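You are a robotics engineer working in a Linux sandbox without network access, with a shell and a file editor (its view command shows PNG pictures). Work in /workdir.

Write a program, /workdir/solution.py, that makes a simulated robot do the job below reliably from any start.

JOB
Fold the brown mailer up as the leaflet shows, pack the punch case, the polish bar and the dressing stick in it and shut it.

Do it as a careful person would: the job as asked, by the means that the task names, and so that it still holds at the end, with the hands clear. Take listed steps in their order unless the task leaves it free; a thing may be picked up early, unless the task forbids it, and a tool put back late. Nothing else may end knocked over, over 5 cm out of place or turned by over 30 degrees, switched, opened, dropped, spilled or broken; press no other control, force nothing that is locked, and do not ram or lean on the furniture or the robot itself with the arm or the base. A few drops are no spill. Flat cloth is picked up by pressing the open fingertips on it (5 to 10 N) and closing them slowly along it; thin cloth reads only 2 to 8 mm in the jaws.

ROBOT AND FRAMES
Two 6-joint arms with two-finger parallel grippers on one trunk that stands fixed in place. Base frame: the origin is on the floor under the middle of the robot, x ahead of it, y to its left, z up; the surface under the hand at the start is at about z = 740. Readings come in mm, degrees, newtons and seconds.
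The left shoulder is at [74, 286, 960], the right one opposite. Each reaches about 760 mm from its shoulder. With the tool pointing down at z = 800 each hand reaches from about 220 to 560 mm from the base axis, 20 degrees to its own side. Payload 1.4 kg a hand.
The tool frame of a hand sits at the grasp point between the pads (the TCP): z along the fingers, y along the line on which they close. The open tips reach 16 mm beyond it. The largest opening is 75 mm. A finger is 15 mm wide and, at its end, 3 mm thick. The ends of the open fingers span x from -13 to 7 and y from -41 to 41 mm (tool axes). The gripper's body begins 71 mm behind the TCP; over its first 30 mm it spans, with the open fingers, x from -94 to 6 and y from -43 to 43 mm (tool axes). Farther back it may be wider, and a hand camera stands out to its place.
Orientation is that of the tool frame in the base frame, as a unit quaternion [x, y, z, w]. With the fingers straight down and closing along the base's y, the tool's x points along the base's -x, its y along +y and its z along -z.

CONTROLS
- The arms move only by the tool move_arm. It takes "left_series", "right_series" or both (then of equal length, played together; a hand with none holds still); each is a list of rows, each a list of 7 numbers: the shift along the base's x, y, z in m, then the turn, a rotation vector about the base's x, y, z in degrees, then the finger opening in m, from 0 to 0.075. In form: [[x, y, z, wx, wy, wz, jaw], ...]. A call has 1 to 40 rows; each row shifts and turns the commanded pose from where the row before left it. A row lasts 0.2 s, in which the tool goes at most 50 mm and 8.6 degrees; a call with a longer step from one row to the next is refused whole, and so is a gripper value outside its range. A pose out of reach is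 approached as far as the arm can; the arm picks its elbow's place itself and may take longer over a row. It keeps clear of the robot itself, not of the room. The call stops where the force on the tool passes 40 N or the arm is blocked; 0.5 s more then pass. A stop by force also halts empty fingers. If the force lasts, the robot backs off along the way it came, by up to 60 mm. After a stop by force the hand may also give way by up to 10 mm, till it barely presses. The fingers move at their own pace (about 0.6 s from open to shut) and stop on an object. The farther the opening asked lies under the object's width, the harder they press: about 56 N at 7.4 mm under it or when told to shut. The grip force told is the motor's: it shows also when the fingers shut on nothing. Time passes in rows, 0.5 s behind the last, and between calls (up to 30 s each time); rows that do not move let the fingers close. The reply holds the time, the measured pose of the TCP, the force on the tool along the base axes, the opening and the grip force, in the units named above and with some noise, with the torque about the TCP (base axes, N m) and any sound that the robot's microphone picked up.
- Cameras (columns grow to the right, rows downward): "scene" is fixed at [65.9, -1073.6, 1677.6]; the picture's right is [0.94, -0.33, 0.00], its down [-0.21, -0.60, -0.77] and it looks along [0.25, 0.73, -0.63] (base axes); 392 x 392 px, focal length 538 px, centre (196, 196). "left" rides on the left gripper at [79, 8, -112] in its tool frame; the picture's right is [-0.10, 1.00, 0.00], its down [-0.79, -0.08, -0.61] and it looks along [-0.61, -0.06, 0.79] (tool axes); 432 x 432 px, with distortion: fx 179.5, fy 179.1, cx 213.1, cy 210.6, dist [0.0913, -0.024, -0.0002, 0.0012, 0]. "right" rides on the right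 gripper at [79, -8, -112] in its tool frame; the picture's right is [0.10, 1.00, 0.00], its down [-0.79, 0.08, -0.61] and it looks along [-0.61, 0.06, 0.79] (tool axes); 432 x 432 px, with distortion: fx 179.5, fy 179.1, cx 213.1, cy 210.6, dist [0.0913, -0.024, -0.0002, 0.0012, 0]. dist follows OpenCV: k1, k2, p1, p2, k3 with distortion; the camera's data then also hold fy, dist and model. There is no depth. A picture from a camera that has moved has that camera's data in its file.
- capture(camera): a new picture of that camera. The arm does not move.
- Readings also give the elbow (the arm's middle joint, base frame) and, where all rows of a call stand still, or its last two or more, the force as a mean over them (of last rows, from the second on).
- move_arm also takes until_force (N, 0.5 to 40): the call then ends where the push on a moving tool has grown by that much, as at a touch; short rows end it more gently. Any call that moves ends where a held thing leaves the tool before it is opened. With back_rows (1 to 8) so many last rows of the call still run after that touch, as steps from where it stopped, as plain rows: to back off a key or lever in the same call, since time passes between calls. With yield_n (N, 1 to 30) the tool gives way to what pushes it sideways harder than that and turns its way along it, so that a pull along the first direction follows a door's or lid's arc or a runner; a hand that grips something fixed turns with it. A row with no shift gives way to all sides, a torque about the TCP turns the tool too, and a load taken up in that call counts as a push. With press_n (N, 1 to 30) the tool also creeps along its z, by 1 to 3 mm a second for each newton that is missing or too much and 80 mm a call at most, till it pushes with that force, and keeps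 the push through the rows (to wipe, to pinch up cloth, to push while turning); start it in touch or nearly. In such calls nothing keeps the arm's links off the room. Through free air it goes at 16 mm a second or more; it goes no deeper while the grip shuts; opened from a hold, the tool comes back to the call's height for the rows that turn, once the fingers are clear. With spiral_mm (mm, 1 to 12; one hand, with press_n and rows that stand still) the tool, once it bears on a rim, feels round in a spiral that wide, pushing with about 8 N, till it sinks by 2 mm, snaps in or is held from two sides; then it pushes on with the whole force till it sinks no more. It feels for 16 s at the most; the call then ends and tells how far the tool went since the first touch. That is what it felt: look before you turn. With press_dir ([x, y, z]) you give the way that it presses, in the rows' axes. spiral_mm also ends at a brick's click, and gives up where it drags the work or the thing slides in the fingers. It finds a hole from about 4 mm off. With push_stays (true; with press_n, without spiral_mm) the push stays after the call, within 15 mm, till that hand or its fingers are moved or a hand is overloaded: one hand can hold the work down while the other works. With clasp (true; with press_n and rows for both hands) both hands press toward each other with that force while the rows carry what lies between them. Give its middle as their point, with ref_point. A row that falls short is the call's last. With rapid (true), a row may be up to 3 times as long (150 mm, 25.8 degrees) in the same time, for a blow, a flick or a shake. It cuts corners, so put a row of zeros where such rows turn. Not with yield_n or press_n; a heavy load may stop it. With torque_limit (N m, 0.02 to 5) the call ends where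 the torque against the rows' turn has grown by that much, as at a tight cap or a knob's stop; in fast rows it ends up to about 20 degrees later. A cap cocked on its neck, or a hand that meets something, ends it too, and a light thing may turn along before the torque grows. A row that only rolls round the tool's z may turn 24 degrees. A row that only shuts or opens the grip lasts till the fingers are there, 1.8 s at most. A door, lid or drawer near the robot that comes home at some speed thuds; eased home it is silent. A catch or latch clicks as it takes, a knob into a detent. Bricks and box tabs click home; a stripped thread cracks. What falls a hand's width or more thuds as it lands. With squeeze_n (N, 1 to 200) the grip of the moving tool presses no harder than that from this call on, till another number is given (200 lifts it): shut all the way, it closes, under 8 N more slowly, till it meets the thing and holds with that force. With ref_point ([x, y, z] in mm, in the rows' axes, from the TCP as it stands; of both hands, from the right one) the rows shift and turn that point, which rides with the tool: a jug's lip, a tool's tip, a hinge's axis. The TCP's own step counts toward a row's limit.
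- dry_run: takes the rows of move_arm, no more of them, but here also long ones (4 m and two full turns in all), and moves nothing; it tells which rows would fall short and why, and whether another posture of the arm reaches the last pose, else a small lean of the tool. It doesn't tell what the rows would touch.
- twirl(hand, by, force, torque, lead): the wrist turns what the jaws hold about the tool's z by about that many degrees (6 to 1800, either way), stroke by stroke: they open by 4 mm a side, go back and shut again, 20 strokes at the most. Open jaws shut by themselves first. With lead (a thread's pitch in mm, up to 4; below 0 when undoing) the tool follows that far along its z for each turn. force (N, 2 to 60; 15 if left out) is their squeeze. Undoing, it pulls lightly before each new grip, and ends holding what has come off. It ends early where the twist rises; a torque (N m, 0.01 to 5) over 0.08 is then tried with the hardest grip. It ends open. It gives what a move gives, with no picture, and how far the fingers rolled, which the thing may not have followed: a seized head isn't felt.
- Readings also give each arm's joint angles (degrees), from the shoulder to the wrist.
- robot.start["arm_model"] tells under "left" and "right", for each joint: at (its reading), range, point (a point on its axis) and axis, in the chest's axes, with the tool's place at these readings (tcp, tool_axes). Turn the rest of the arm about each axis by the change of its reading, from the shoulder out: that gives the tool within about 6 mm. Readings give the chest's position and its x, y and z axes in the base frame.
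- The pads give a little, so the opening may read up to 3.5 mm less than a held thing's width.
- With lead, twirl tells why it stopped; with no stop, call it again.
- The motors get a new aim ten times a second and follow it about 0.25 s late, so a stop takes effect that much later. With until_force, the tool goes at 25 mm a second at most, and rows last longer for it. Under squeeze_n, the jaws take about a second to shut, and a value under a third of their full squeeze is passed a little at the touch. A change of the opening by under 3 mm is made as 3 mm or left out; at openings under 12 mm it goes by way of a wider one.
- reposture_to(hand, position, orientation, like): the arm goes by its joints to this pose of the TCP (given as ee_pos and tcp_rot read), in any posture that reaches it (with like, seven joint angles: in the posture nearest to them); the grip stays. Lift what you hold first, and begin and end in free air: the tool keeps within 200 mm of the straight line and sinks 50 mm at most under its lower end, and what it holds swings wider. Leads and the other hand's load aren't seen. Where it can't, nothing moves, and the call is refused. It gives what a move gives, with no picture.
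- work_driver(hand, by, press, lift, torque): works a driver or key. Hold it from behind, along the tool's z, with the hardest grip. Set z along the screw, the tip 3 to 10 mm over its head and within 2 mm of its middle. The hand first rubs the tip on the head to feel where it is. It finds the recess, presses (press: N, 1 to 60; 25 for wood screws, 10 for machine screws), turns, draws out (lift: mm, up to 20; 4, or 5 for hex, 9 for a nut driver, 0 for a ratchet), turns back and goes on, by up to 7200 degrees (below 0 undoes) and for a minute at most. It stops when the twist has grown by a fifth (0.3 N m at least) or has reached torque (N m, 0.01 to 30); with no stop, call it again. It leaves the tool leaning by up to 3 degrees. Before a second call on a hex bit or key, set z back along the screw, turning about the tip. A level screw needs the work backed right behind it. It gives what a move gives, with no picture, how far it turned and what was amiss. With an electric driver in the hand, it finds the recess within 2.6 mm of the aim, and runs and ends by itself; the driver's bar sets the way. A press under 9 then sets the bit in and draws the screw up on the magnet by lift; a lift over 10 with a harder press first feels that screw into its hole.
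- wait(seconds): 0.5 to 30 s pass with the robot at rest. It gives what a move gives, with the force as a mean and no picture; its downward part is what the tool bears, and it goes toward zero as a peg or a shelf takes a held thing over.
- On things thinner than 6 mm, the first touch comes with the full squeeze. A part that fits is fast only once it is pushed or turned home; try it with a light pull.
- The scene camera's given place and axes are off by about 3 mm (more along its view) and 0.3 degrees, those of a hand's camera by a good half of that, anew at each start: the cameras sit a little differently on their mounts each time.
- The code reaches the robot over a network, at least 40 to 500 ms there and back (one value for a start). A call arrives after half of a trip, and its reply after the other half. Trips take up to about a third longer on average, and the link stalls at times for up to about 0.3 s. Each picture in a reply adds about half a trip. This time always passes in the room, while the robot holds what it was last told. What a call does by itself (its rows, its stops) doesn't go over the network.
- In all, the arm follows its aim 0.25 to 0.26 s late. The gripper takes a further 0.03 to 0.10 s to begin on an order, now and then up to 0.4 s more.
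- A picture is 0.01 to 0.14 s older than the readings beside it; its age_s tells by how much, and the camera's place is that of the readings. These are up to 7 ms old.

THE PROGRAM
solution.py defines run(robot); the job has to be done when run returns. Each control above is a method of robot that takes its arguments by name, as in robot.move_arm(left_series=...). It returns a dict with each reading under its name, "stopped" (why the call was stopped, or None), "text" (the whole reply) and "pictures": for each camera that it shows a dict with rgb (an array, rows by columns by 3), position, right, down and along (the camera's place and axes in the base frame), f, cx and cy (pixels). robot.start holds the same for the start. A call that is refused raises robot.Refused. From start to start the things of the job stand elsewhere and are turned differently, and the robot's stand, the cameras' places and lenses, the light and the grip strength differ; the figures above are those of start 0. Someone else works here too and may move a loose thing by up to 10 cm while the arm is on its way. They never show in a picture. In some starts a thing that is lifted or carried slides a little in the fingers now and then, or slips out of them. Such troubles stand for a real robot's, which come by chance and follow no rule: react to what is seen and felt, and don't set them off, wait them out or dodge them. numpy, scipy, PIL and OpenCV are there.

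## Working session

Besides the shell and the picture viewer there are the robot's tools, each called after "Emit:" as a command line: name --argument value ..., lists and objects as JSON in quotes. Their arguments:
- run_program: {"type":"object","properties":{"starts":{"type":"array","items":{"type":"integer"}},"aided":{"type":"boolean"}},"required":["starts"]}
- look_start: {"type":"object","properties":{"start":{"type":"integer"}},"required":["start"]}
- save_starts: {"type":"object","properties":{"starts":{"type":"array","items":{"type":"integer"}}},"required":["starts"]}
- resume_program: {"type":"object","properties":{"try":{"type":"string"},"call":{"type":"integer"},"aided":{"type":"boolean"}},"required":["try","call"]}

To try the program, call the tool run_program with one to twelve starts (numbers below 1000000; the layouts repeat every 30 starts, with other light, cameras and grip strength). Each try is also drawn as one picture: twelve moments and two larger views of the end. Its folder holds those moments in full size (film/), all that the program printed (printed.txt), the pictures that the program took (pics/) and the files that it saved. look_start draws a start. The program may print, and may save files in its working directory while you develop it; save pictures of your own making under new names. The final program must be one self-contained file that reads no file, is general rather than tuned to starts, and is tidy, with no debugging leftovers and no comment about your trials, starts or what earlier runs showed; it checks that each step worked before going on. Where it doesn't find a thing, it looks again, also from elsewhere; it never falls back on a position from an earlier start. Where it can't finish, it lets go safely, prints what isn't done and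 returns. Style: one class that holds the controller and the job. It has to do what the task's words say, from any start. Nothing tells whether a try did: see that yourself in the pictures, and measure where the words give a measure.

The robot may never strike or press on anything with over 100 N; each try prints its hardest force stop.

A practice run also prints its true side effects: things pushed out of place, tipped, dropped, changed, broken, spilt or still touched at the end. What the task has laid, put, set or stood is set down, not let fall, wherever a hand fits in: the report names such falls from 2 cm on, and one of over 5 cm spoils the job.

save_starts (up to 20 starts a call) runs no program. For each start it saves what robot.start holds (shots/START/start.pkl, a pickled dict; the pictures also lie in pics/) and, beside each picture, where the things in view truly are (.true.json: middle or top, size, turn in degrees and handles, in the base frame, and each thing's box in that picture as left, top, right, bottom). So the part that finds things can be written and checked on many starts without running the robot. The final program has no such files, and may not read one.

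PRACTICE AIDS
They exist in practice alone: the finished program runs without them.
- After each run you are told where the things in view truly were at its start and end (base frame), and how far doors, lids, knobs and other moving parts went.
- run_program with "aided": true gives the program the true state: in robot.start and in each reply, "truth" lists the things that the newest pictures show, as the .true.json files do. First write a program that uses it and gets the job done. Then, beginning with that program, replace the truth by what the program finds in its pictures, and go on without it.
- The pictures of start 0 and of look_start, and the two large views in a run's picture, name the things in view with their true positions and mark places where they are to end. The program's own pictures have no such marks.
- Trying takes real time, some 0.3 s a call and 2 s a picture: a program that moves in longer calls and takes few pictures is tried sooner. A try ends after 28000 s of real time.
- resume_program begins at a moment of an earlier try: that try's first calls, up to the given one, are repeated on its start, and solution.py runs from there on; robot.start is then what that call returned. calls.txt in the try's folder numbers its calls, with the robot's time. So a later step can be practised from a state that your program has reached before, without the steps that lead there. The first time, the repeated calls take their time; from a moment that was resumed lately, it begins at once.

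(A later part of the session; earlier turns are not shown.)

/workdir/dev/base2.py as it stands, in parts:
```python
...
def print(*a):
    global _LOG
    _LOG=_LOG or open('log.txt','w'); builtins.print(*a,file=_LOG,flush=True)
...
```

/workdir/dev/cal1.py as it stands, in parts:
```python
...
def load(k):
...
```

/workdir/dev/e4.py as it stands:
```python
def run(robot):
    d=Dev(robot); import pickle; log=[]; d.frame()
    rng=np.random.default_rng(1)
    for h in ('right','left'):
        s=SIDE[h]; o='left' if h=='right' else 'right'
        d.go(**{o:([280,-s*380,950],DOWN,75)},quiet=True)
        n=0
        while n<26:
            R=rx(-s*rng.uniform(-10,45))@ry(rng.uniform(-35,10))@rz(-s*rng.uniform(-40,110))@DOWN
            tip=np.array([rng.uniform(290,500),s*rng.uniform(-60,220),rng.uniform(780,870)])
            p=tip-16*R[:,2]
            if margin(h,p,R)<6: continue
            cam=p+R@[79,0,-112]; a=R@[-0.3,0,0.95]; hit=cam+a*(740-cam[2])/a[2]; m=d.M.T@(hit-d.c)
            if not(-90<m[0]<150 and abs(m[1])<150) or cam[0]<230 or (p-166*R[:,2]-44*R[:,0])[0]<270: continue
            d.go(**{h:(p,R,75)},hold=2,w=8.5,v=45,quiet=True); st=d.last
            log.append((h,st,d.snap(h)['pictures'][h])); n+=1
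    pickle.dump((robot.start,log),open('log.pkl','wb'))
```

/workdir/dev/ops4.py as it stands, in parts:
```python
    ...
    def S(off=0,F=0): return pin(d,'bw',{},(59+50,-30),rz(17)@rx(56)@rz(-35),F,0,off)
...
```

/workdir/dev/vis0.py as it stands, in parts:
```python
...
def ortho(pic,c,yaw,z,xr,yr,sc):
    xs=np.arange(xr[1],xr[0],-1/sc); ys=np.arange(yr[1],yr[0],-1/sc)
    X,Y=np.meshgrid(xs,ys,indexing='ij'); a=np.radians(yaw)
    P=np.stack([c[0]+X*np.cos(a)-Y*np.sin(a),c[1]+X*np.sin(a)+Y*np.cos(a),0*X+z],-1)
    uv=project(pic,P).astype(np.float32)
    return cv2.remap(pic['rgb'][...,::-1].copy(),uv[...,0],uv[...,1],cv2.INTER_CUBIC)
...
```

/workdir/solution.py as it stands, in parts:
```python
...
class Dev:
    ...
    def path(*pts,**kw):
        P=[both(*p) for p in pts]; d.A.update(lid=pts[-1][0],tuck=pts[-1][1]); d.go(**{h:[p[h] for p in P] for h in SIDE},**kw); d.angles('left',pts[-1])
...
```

```bash
cd /workdir && cat v/items.py; python3 v/items.py; python3 - <<'E'
import json,glob
for s in (0,5):
    for f in sorted(glob.glob(f'shots/{s}/pics/*scene*.json')): 
        j=json.load(open(f)); print(f,str(j)[:900])
E
```

```text
import json,glob,numpy as np
for n in range(30):
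    T={}
    for f in glob.glob(f'shots/{n}/pics/*.true.json'):
        for t in json.load(open(f))['things']: T.setdefault(t['name'],t)
    s=f'{n:2d} '
    m=T.get('brown mailer'); s+=f"m({m['centre'][0]:.0f},{m['centre'][1]:4.0f},{(m['yaw']+90+180)%360-180:3.0f}) " if m else 'm? '
    for k,y0 in (('punch case',300),('polish bar',-300),('dressing stick',-300)):
        t=T.get(k)
        if not t: s+=' | ?'; continue
        x,y,_=t['centre']; az=np.degrees(np.arctan2(y-y0,x-60))
        s+=f" | {x:4.0f},{y:5.0f} r{np.hypot(x-60,y-y0):4.0f} rel{(t['yaw']-az+90)%180-90:4.0f} {t['size'][0]:.0f}x{t['size'][1]:.0f}x{t['size'][2]:.0f}"
    print(s,[k for k in T if 'mailer' not in k and k not in('punch case','polish bar','dressing stick')])
 0 m(332,  -8, 21)  |  407,  297 r 347 rel  33 125x42x17 |  504, -263 r 446 rel  86 110x36x17 |  567, -447 r 528 rel  62 100x25x17 []
 1 m(345, 160,-12)  |  586,  430 r 542 rel  23 125x42x17 |  291, -225 r 243 rel -67 110x36x17 |  383, -233 r 330 rel  75 100x25x17 []
 2 m(352, -17,-26)  |  459,  291 r 399 rel   8 125x42x17 |  301, -379 r 254 rel  88 110x36x17 |  567, -321 r 507 rel -71 100x25x17 []
 3 m(311, -48, 21)  |  560,  315 r 500 rel -89 125x42x17 |  402, -346 r 345 rel  14 110x36x17 |  614, -324 r 555 rel -31 100x25x17 []
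 4 m(308, -28,-21)  |  444,  386 r 394 rel -10 125x42x17 |  355, -327 r 296 rel -18 110x36x17 |  588, -296 r 528 rel  45 100x25x17 []
 5 m(363, -21, -8)  |  575,  272 r 516 rel  54 125x42x17 |  536, -316 r 476 rel  87 110x36x17 |  380, -357 r 325 rel   7 100x25x17 []
 6 m(295, -35, -8)  |  487,  224 r 434 rel  34 125x42x17 |  475, -287 r 415 rel   1 110x36x17 |  346, -411 r 307 rel  38 100x25x17 []
 7 m(411, -13, 28)  |  592,  372 r 537 rel -81 125x42x17 |  364, -326 r 305 rel  83 110x36x17 |  617, -187 r 568 rel -61 100x25x17 []
 8 m(284,  53, 14)  |  452,  375 r 399 rel  24 125x42x17 |  436, -319 r 376 rel  -3 110x36x17 |  493, -217 r 441 rel  -5 100x25x17 []
 9 m(335,  39, 18)  |  531,  349 r 474 rel -40 125x42x17 |  551, -201 r 501 rel -84 110x36x17 |  329, -304 r 269 rel  14 100x25x17 []
10 m(312, -49, 11)  |  455,  396 r 406 rel  77 125x42x17 |  376, -361 r 322 rel   4 110x36x17 |  474, -239 r 418 rel  90 100x25x17 []
11 m(298,  42,-21)  |  414,  377 r 362 rel -17 125x42x17 |  336, -337 r 278 rel  20 110x36x17 |  482, -302 r 422 rel  52 100x25x17 []
12 m(291,  63, -4)  |  478,  337 r 420 rel  70 125x42x17 |  231, -309 r 171 rel -81 110x36x17 |  413, -183 r 372 rel -35 100x25x17 []
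13 m(325,  58, 27)  |  437,  341 r 379 rel -54 125x42x17 |  485, -182 r 441 rel  38 110x36x17 |  390, -254 r 333 rel -90 100x25x17 ['scrap tray', 'new grindstone']
14 m(306,  80,-14)  |  398,  389 r 350 rel  75 125x42x17 |  517, -153 r 480 rel  -9 110x36x17 |  453, -345 r 396 rel -20 100x25x17 []
15 m(276,  70, -1)  |  366,  441 r 337 rel   7 125x42x17 |  592, -110 r 565 rel  80 110x36x17 |  388, -251 r 332 rel  27 100x25x17 []
16 m(328, -41,  1)  |  639,  319 r 579 rel -70 125x42x17 |  652, -299 r 592 rel -80 110x36x17 |  476, -246 r 419 rel -63 100x25x17 []
17 m(416,   8,  7)  |  541,  405 r 492 rel  -8 125x42x17 |  422, -309 r 362 rel -24 110x36x17 |  629, -231 r 573 rel  88 100x25x17 []
18 m(293,  83,-14)  |  486,  291 r 426 rel  27 125x42x17 |  556, -172 r 512 rel  14 110x36x17 |  358, -248 r 303 rel  29 100x25x17 []
19 m(307,  64,-16)  |  495,  399 r 446 rel -10 125x42x17 |  509, -232 r 454 rel  -6 110x36x17 |  550, -365 r 494 rel -11 100x25x17 ['scrap tray', 'new grindstone']
20 m(243,-102,  4)  |  418,  185 r 376 rel -75 125x42x17 |  504, -272 r 445 rel   6 110x36x17 |  561, -359 r 504 rel  11 100x25x17 []
21 m(263, -93, 17)  |  405,  252 r 348 rel -39 125x42x17 |  245, -363 r 195 rel -72 110x36x17 |  537, -259 r 479 rel -34 100x25x17 []
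22 m(303, -13,-31)  |  572,  206 r 521 rel -25 125x42x17 |  372, -398 r 327 rel -33 110x36x17 |  599, -302 r 539 rel -78 100x25x17 []
23 m(328,  20, 14)  |  575,  348 r 517 rel -57 125x42x17 |  562, -131 r 530 rel -13 110x36x17 |  358, -294 r 298 rel  29 100x25x17 []
24 m(322,   2,  4)  |  534,  263 r 475 rel -26 125x42x17 |  317, -302 r 257 rel -27 110x36x17 |  496, -345 r 438 rel   5 100x25x17 []
25 m(303, -76, 15)  |  492,  243 r 436 rel -37 125x42x17 |  370, -390 r 323 rel -49 110x36x17 |  581, -337 r 522 rel -20 100x25x17 []
26 m(368,  44, 27)  |  513,  342 r 455 rel  78 125x42x17 |  341, -277 r 282 rel  -7 110x36x17 |  335, -358 r 281 rel   8 100x25x17 []
27 m(372,  45,  1)  |  620,  321 r 560 rel -89 125x42x17 |  560, -230 r 505 rel -39 110x36x17 |  361, -315 r 301 rel  -3 100x25x17 []
28 m(327, -48, -8)  |  501,  198 r 453 rel  52 125x42x17 |  474, -317 r 414 rel -86 110x36x17 |  374, -473 r 359 rel   3 100x25x17 []
29 m(402,  20,-11)  |  317,  350 r 262 rel  46 125x42x17 |  510, -376 r 456 rel  -8 110x36x17 |  513, -213 r 461 rel  61 100x25x17 []
shots/0/pics/000_scene.json {'position': [65.9, -1073.6, 1677.6], 'right': [0.9445, -0.3285, 0.0], 'down': [-0.2083, -0.5989, -0.7732], 'along': [0.254, 0.7303, -0.6341], 'f': 538.5, 'cx': 196.0, 'cy': 196.0, 'age_s': 0.032}
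shots/0/pics/000_scene.true.json {'time_s': 0.0, 'things': [{'name': 'brown mailer', 'centre': [332.0, -8.0, 741.0], 'size': [196.0, 118.0, 3.0], 'yaw': -69.0, 'tilt': 0, 'foot_top_z': [740.0, 743.0], 'box': [121, 178, 200, 233]}, {'name': 'punch case', 'centre': [407.0, 297.0, 748.0], 'size': [125.0, 42.0, 17.0], 'yaw': 33.0, 'tilt': 0, 'foot_top_z': [740.0, 757.0], 'box': [137, 125, 173, 144]}, {'name': 'brown mailer inside', 'top': [336.0, -7.0, 743.0], 'size': [152.0, 91.0], 'yaw': -69.0}, {'name': 'polish bar', 'centre': [504.0, -263.0, 748.0], 'size': [110.0, 36.0, 17.0], 'yaw': 91.0, 'tilt': 0, 'foot_top_z': [740.0, 757.0], 'box': [242, 232, 275, 271]}, {'name': 'dressing stick', 'centre': [567.0, -447.0, 748.0], 'size': [100.0, 25.0, 17.0], 'yaw': 46.0, 'tilt': 0, 'foot_top_z': [740.0, 757.0], 'box': [306, 281, 330, 321]}, {'name': 'brown mailer right wall top', 'centre': [394.0, -171.0, 741.0], 'moves': 'turns'
shots/5/pics/000_scene.json {'position': [179.4, 935.2, 1687.2], 'right': [-0.9365, -0.3505, 0.0], 'down': [-0.2387, 0.6377, -0.7324], 'along': [0.2567, -0.6859, -0.6809], 'f': 538.5, 'cx': 196.0, 'cy': 196.0, 'age_s': 0.023}
shots/5/pics/000_scene.true.json {'time_s': 0.0, 'things': [{'name': 'brown mailer', 'centre': [363.0, -21.0, 741.0], 'size': [196.0, 118.0, 3.0], 'yaw': -98.0, 'tilt': 0, 'foot_top_z': [740.0, 743.0], 'box': [221, 184, 297, 244]}, {'name': 'punch case', 'centre': [575.0, 272.0, 748.0], 'size': [125.0, 42.0, 17.0], 'yaw': -129.0, 'tilt': 0, 'foot_top_z': [740.0, 757.0], 'box': [103, 252, 162, 292]}, {'name': 'brown mailer inside', 'top': [367.0, -21.0, 743.0], 'size': [152.0, 91.0], 'yaw': -98.0}, {'name': 'polish bar', 'centre': [536.0, -316.0, 748.0], 'size': [110.0, 36.0, 17.0], 'yaw': 85.0, 'tilt': 0, 'foot_top_z': [740.0, 757.0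], 'box': [217, 115, 243, 142]}, {'name': 'dressing stick', 'centre': [380.0, -357.0, 748.0], 'size': [100.0, 25.0, 17.0], 'yaw': 177.0, 'tilt': 0, 'foot_top_z': [740.0, 757.0], 'box': [275, 124, 303, 136]}, {'name': 'brown mailer left front ear', 'centre': [287.0, 113.0, 741.0], 'handles': [
```

```bash
cd /workdir && cat > v/orth.py <<'E'
import sys; sys.path.insert(0,'dev')
from vis0 import *
ims=[]
for n in range(30):
    st=pickle.load(open(f'shots/{n}/start.pkl','rb')); p=st['pictures']['scene']
    im=ortho(p,(0,0),0,740,(100,900),(-650,650),0.24)
    for x,y in ((390,0),):
        cv2.drawMarker(im,(int((650-y)*.24),int((900-x)*.24)),(0,0,255),0,8)
    cv2.putText(im,str(n),(3,14),0,0.5,(0,255,255),2); ims.append(im)
cv2.imwrite('v/a.png',np.vstack([np.hstack(ims[i:i+5]) for i in range(0,30,5)]))
E
python3 v/orth.py; cat runs/013_start27/solution.py | tail -25
```

```text
    def frame(s,T=None):
        T=T or {t['name']:t for t in s.r.start['truth']}
        m=T['brown mailer']; s.c=np.array(m['centre'][:2]+[740.]); s.M=rz(m['yaw']+90)
    def tip(s,p,R=None,jaw=None,fy=0,fx=0):
        R=s.M@(np.eye(3) if R is None else R)@DOWN
        return (s.c+s.M@np.array(p,float)-R@[fx,fy,16],R,jaw)
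    def where(s,h,fy=0,fx=0):
        p,R=s.pose(h); return s.M.T@(p+R@[fx,fy,16]-s.c)
def run(robot):
    d=Dev(robot); import pickle; log=[]; d.frame()
    rng=np.random.default_rng(1)
    for h in ('right','left'):
        s=SIDE[h]; o='left' if h=='right' else 'right'
        d.go(**{o:([280,-s*380,950],DOWN,75)},quiet=True)
        n=0
        while n<26:
            R=rx(-s*rng.uniform(-10,45))@ry(rng.uniform(-35,10))@rz(-s*rng.uniform(-40,110))@DOWN
            tip=np.array([rng.uniform(290,500),s*rng.uniform(-60,220),rng.uniform(780,870)])
            p=tip-16*R[:,2]
            if margin(h,p,R)<6: continue
            cam=p+R@[79,0,-112]; a=R@[-0.3,0,0.95]; hit=cam+a*(740-cam[2])/a[2]; m=d.M.T@(hit-d.c)
            if not(-90<m[0]<150 and abs(m[1])<150) or cam[0]<230 or (p-166*R[:,2]-44*R[:,0])[0]<270: continue
            d.go(**{h:(p,R,75)},hold=2,w=8.5,v=45,quiet=True); st=d.last
            log.append((h,st,d.snap(h)['pictures'][h])); n+=1
    pickle.dump((robot.start,log),open('log.pkl','wb'))
```

View /workdir/v/a.png

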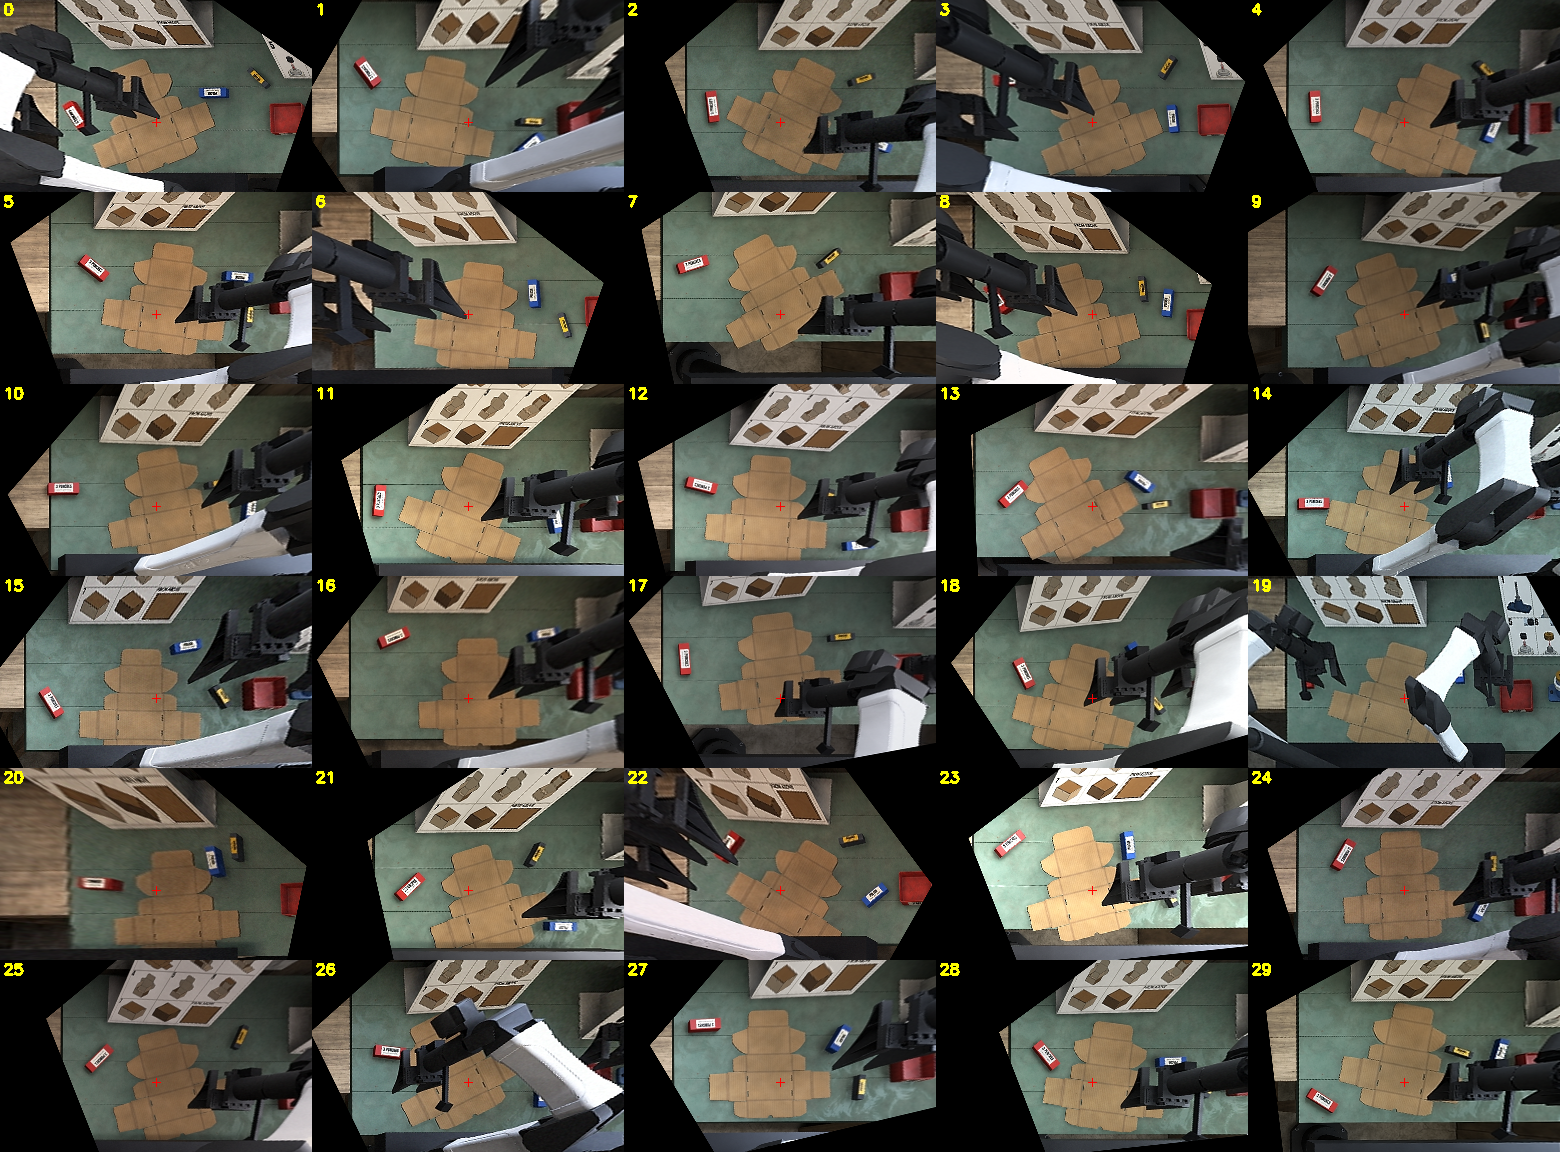

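```bash
cd /workdir && ls runs/060_start27/pics | tr '\n' ' ' | cut -c1-900; python3 - <<'E'
import pickle,numpy as np,json,glob,sys
sys.path.insert(0,'dev')
from vis0 import *
np.set_printoptions(precision=3,suppress=True,linewidth=200)
for n in range(0,30,2):
    st=pickle.load(open(f'shots/{n}/start.pkl','rb')); s=f"{n} {st['chest position']} "
    for cam in ('scene','left','right'):
        p=st['pictures'][cam]; f=p['rgb'].astype(float).reshape(-1,3); S=f.sum(1)+1; a=(f[:,0]-f[:,1])/S; b=(f[:,1]-f[:,2])/S
        def med(m): return f'({np.median(a[m]):.2f},{np.median(b[m]):.2f},{np.median(S[m]):.0f})' if m.sum()>50 else '-'
        if cam=='scene': s+=f" S card{med((a>0.04)&(b>0.07))} green{med((a<-0.03)&(b>-0.02)&(S>150))}"
        else:
            g=np.zeros((432,432),bool); g[5:50,170:260]=1
            s+=f" {cam[0]} card{med((a>0.04)&(b>0.07))} gr{med((a<-0.03)&(b>-0.02)&(S>150))} hand{med(g.ravel())}"
    print(s)
E
```

```text
252_scene.json 252_scene.png 253_scene.json 253_scene.png 257_right.json 257_right.png 259_right.json 259_right.png 263_right.json 263_right.png 268_right.json 268_right.png 270_right.json 270_right.png 274_right.json 274_right.png 276_scene.json 276_scene.png 291_right.json 291_right.png 294_right.json 294_right.png 298_right.json 298_right.png 302_right.json 302_right.png 306_right.json 306_right.png 308_right.json 308_right.png 310_right.json 310_right.png 312_right.json 312_right.png 318_right.json 318_right.png 320_right.json 320_right.png 322_right.json 322_right.png 324_right.json 324_right.png 326_right.json 326_right.png 330_right.json 330_right.png 332_scene.json 332_scene.png 
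0 [-0.1, 0.0, 960.1]  S card(0.09,0.10,344) green(-0.05,0.04,261) l card(0.07,0.09,417) gr(-0.06,0.04,352) hand(0.00,0.01,163) r card(0.05,0.08,589) gr(-0.07,0.02,496) hand(-0.06,0.03,495)
2 [0.1, -0.0, 960.0]  S card(0.08,0.10,296) green(-0.05,0.04,283) l card(0.09,0.10,381) gr(-0.05,0.05,346) hand(0.01,0.02,128) r card(0.07,0.10,456) gr(-0.05,0.05,393) hand(0.07,0.09,460)
4 [0.1, 0.0, 960.0]  S card(0.09,0.09,289) green(-0.05,0.03,290) l card(0.09,0.09,458) gr(-0.05,0.03,434) hand(-0.05,0.03,381) r card(0.06,0.08,533) gr(-0.06,0.02,440) hand(0.05,0.08,536)
6 [-0.1, -0.1, 960.1]  S card(0.09,0.10,378) green(-0.04,0.05,308) l card(0.08,0.10,413) gr(-0.05,0.04,394) hand(0.06,0.07,141) r card(0.08,0.09,416) gr(-0.05,0.04,365) hand(-0.01,0.03,248)
8 [-0.1, 0.1, 960.0]  S card(0.10,0.10,318) green(-0.04,0.06,255) l card(0.09,0.10,351) gr(-0.05,0.05,337) hand(0.09,0.10,377) r card(0.08,0.10,542) gr(-0.04,0.05,453) hand(0.01,0.07,468)
10 [-0.1, -0.1, 960.0]  S card(0.09,0.10,285) green(-0.05,0.04,322) l card(0.08,0.10,417) gr(-0.06,0.04,371) hand(0.00,0.02,189) r card(0.09,0.11,480) gr(-0.04,0.07,431) hand(0.09,0.11,498)
12 [-0.2, 0.0, 960.0]  S card(0.09,0.09,386) green(-0.05,0.03,336) l card(0.07,0.09,400) gr(-0.06,0.03,342) hand(0.07,0.09,364) r card(0.09,0.09,402) gr(-0.04,0.04,303) hand(-0.03,0.04,304)
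14 [0.2, -0.0, 959.9]  S card(0.05,0.09,385) green(-0.08,0.03,347) l card(0.08,0.09,375) gr(-0.06,0.04,336) hand(0.07,0.09,370) r card(0.05,0.09,517) gr(-0.06,0.03,425) hand(-0.02,-0.04,216)
16 [-0.0, -0.0, 959.8]  S card(0.09,0.10,194) green(-0.04,0.05,295) l card(0.09,0.10,399) gr(-0.05,0.05,406) hand(0.04,0.04,81) r card(0.08,0.10,495) gr(-0.04,0.05,420) hand(0.01,0.08,431)
18 [-0.1, -0.2, 959.9]  S card(0.08,0.10,367) green(-0.06,0.05,318) l card(0.07,0.10,408) gr(-0.07,0.05,374) hand(0.02,0.05,194) r card(0.05,0.10,502) gr(-0.06,0.04,423) hand(0.04,0.08,449)
20 [0.1, -0.1, 960.0]  S card(0.10,0.10,185) green(-0.04,0.06,222) l card(0.08,0.10,445) gr(-0.05,0.04,426) hand(0.06,0.05,197) r card(0.08,0.10,375) gr(-0.05,0.05,351) hand(0.01,0.03,159)
22 [-0.0, 0.0, 959.9]  S card(0.11,0.10,294) green(-0.04,0.05,281) l card(0.08,0.10,486) gr(-0.05,0.05,466) hand(0.00,0.05,176) r card(0.08,0.10,422) gr(-0.04,0.05,409) hand(0.04,0.06,178)
24 [-0.0, 0.1, 960.1]  S card(0.09,0.09,301) green(-0.05,0.02,293) l card(0.07,0.09,391) gr(-0.07,0.03,311) hand(-0.01,0.00,161) r card(0.10,0.10,443) gr(-0.04,0.05,370) hand(-0.03,0.05,373)
26 [-0.0, -0.2, 960.2]  S card(0.08,0.09,205) green(-0.06,0.02,312) l card(0.08,0.08,399) gr(-0.06,0.01,391) hand(0.04,0.04,193) r card(0.07,0.09,500) gr(-0.05,0.04,399) hand(-0.05,0.03,422)
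28 [0.0, 0.0, 959.9]  S card(0.07,0.10,385) green(-0.06,0.04,340) l card(0.06,0.10,482) gr(-0.06,0.04,429) hand(-0.01,0.01,158) r card(0.06,0.09,536) gr(-0.06,0.03,443) hand(-0.06,0.03,435)
```

```bash
cd /workdir && python3 - <<'E'
import cv2,numpy as np,glob
fs=['runs/060_start27/pics/274_right.png','runs/060_start27/pics/330_right.png']+sorted(glob.glob('runs/057_start27/pics/*_left.png'))[-1:]+sorted(glob.glob('runs/057_start27/pics/*_right.png'))[-1:]+sorted(glob.glob('runs/066_start27/pics/*_left.png'))[-3:-1]
cv2.imwrite('v/a.png',np.vstack([np.hstack([cv2.imread(f) for f in fs[i:i+3]]) for i in (0,3)])); print(fs)
E
```

```text
['runs/060_start27/pics/274_right.png', 'runs/060_start27/pics/330_right.png', 'runs/057_start27/pics/226_left.png', 'runs/057_start27/pics/187_right.png', 'runs/066_start27/pics/503_left.png', 'runs/066_start27/pics/506_left.png']
```

View /workdir/v/a.png

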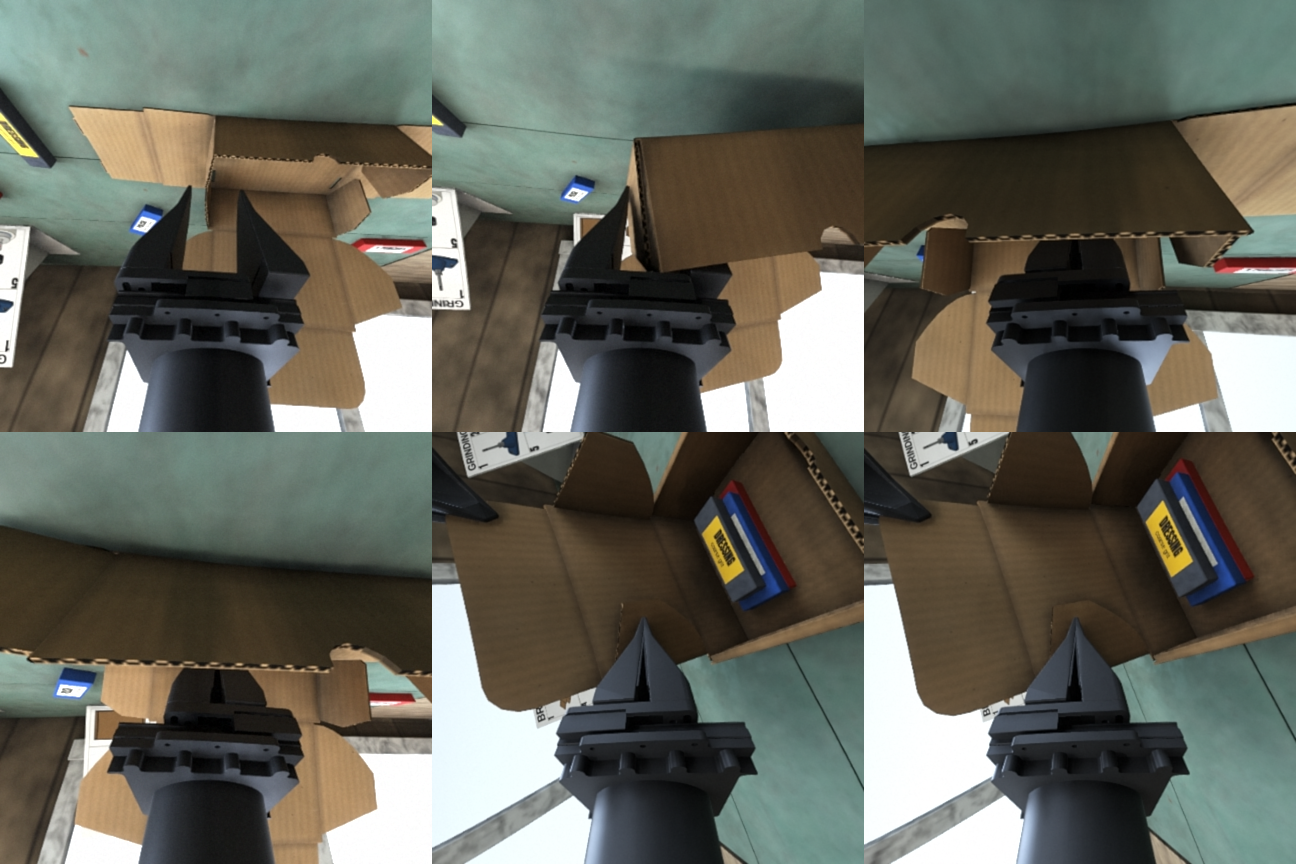

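```bash
cd /workdir && for r in 048 052 057 060 061 063 066; do echo "== $r"; awk '/^def run\(robot\)/{f=1} f' runs/${r}_start27/solution.py | cut -c1-260; done; grep -h "stopped\|stop" runs/06*/calls.txt | head -5; head -c 700 runs/071_start27/calls.txt
```

```text
== 048
def run(robot):
    d=Dev(robot); d.travel(left=park(1),right=park(-1)); d.angles()
    drag3(d,X0,-40,20)
    front_wall(d); d.travel(left=park(1),right=park(-1)); d.angles()
    drag3(d,min(X0,350),-15,0)
    back_wall(d)
X0=385
== 052
def run(robot):
    d=Dev(robot); track(d,d.angles('right')); d.A={'fw':84,'lfe':-7,'rfe':-7}
    d.travel(left=park(1),right=park(-1)); track(d,d.angles())
    drag3(d,355,-45,3)
    back_wall(d,155)
    drag3(d,390,0,0,X=-15,Y=215,hy=25); d.travel(left=park(1),right=park(-1)); d.angles()
    for s in (1,-1):
        free=inside_holder(d,-s)
        ear(d,s,'b'); ear(d,s,'f'); d.travel(**{HAND[s]:park(s)}); free(); d.travel(**{HAND[-s]:park(-s)}); track(d,d.angles())
== 057
def run(robot):
    d=Dev(robot); track(d,d.angles('right')); d.A={'fw':83,'lfe':-7,'rfe':-7}
    back_wall(d,153)
    drag3(d,390,0,0,X=-15,Y=215,hy=25); d.travel(left=park(1),right=park(-1)); d.angles()
    for s in (1,-1):
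        free=inside_holder(d,-s)
        ear(d,s,'b'); ear(d,s,'f'); d.travel(**{HAND[s]:park(s)}); free(); d.travel(**{HAND[-s]:park(-s)}); track(d,d.angles())
== 060
def run(robot):
    d=Dev(robot,c=(391,0),yaw=0); track(d,d.angles()); d.A={'fw':80,'bw':75,'lfe':85,'rfe':85,'lbe':85,'rbe':85}
    upright(d,-1,'b',75); upright(d,-1,'f',80); d.travel(right=park(-1)); track(d,d.angles())
    for s in (-1,1):
        free=inside_holder(d,-s,N=10,x=-12,y=38)
        def off(): free(); d.travel(**{HAND[-s]:park(-s)})
        roll(d,s,off)
        if not MOCK and d.last[HAND[s]+'_gripper_width']>11: return
        click(d,s); d.travel(**{HAND[s]:park(s)}); track(d,d.angles())
== 061
def run(robot):
    d=Dev(robot,c=(391,3),yaw=-1); track(d,d.angles()); d.A={'fw':84,'bw':82,'lfe':85,'rfe':85,'lbe':85,'rbe':85}
    for s in (-1,1):
        free=inside_holder(d,-s,N=10,x=-12,y=38)
        def off(): free(); d.travel(**{HAND[-s]:park(-s)})
        roll(d,s,off)
        click(d,s); d.travel(**{HAND[s]:park(s)}); track(d,d.angles())
== 063
def run(robot):
    d=Dev(robot,c=(386,4),yaw=0); track(d,d.angles()); d.A={'fw':87,'bw':87,'lfe':85,'rfe':90,'lbe':85,'rbe':90,'row':90,'rwt':90,'riw':90}
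    s=1; free=inside_holder(d,-s,N=10,x=-12,y=38)
    def off(): free(); d.travel(**{HAND[-s]:park(-s)})
    roll(d,s,off); click(d,s); d.A=dict(TRAY)
    d.travel(left=park(1)); track(d,d.angles())
    pack(d,'left',ITEMS['punch case'],12,3,13); d.travel(left=[at([-40,160,140],ry(-13)@rz(-60)),park(1)])
    pack(d,'right',ITEMS['polish bar'],12,20,13); d.travel(right=at([-40,-160,140],ry(-13)@rz(60)))
    pack(d,'right',ITEMS['dressing stick'],12,37,13); d.travel(right=[at([-40,-160,140],ry(-13)@rz(60)),park(-1)]); d.angles()
== 066
def run(robot):
    d=Dev(robot,c=(385,6),yaw=0); track(d,d.angles()); d.A=dict(TRAY)
    pack(d,'left','punch case',12,3,13); d.travel(left=[at([-40,160,140],ry(-13)@rz(-60)),park(1)])
    pack(d,'right','polish bar',12,20,13); d.travel(right=at([-40,-160,140],ry(-13)@rz(60)))
    pack(d,'right','dressing stick',12,37,13); d.travel(right=[at([-40,-160,140],ry(-13)@rz(60)),park(-1)]); track(d,d.angles())
    hold_tuck(d,1); wing(d,-1); d.travel(right=park(-1)); d.angles()
    hold_tuck(d,-1); drop_tuck(d,1); wing(d,1); d.travel(left=park(1)); d.angles()
1 2.1 s move_arm
2 2.5 s capture
3 5.1 s move_arm
4 6.7 s move_arm
5 8.8 s move_arm
6 14.3 s move_arm
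7 14.7 s capture
8 16.0 s move_arm
9 18.3 s move_arm
10 21.2 s move_arm
11 21.6 s capture
12 23.2 s move_arm
13 27.9 s move_arm
14 29.4 s move_arm
15 30.7 s move_arm
16 31.9 s move_arm
17 33.2 s move_arm
18 34.5 s move_arm
19 36.8 s move_arm
20 41.1 s move_arm
21 43.1 s move_arm
22 43.5 s capture
23 45.6 s move_arm
24 46.0 s capture
25 48.1 s move_arm
26 49.1 s move_arm
27 50.9 s move_arm
28 53.0 s move_arm
29 55.5 s move_arm
30 56.8 s move_arm
31 58.0 s move_arm
32 59.3 s move_arm
33 60.8 s move_arm
34 61.1 s capture
35 63.3 s move_arm
36 65.1 s move_arm
37 67.0 s move_arm
38 68.7 s move_ar
```

```bash
cd /workdir && grep -h '!!' runs/0[4-7]*/log.txt | cut -c1-200 | sed 's/[0-9]\+/N/g' | sort | uniq -c | sort -rn | head -14; python3 - <<'E'
import pickle
st=pickle.load(open('shots/3/start.pkl','rb')); print(st.keys()); print({k:v for k,v in st['pictures']['left'].items() if k!='rgb'}); print(st['text'][:600])
E
```

```text
     37    !! ["left hand out of reach, approached as far as the arm can: row N (row N: the arm would meet the robot's body; short by N.N mm and N.N degrees)"]
      6    !! ['stopped in row N (right hand): the held thing left the tool; the commanded pose is now the measured one']
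      6    !! ['right hand out of reach, approached as far as the arm can: row N (row N: the arm would meet the other arm; short by N.N mm and N.N degrees)']
      4    !! ['heard: click, click']
      4    !! ["right hand out of reach, approached as far as the arm can: row N (row N: the arm would meet the robot's body; short by N.N mm and N.N degrees)"]
      3    !! ['the right forearm leant on something, up to N N']
      3    !! ['left hand out of reach, approached as far as the arm can: row N (row N: the arm would meet the other arm; short by N.N mm and N.N degrees)']
      3    !! ["right hand out of reach, approached as far as the arm can: row N (row N: the arm would meet the robot's body; short by N"]
      2    !! ['stopped in row N (left hand): the held thing left the tool; the commanded pose is now the measured one']
      2    !! ['stopped in row N (left hand): the force on the tool passed its limit at N N (the readings are from after the stop); the']
      2    !! ['right hand out of reach, approached as far as the arm can: row N (row N: joint N at its end (N is at the shoulder); shor']
      1    !! ['stopped in row N (left hand): the arm was blocked (hand on something outside); the commanded pose is now the measured on']
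      1    !! ['right hand out of reach, approached as far as the arm can: row N (row N: joint N at its end (N is at the shoulder); sh']
dict_keys(['stopped', 'text', 'time', 'left_ee_pos', 'left_tcp_rot', 'left_force', 'left_moment', 'left_gripper_width', 'left_gripper_force', 'left_joint angles', 'left_elbow', 'right_ee_pos', 'right_tcp_rot', 'right_force', 'right_moment', 'right_gripper_width', 'right_gripper_force', 'right_joint angles', 'right_elbow', 'chest position', 'chest axes', 'pictures', 'arm_model'])
{'position': array([ 189.6,   59.1, 1063.7]), 'right': array([ 0.1001,  0.995 , -0.0055]), 'down': array([ 0.7866, -0.0759,  0.6128]), 'along': array([ 0.6092, -0.0657, -0.7903]), 'f': 179.5, 'cx': 213.1, 'cy': 210.6, 'fy': 179.1, 'dist': array([ 0.0913, -0.024 , -0.0002,  0.0012,  0.    ]), 'model': 'radial', 'age_s': 0.116}
time: 0.0
left_ee_pos: [268.4, 50.4, 951.8]
left_tcp_rot: [0.001, 1.0, -0.003, 0.0]
left_force: [0.4, 1.3, -0.6]
left_moment: [0.0, -0.01, 0.02]
left_gripper_width: 75.0
left_gripper_force: 0.0
left_joint angles: [44.6, 18.1, 0.0, 89.9, 71.7, 89.7, 44.4]
left_elbow: [133.0, 228.0, 1210.9]
right_ee_pos: [340.8, -199.5, 974.5]
right_tcp_rot: [0.0, 1.0, 0.004, 0.002]
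right_force: [0.0, -0.1, 0.9]
right_moment: [0.04, -0.01, -0.03]
right_gripper_width: 75.0
right_gripper_force: 0.2
right_joint angles: [17.0, 14.6, 0.0, 89.3, 75.8, 89.6, 17.0]
right_elbow: [142.9, -275.1, 1215.1]
chest position: [-
```

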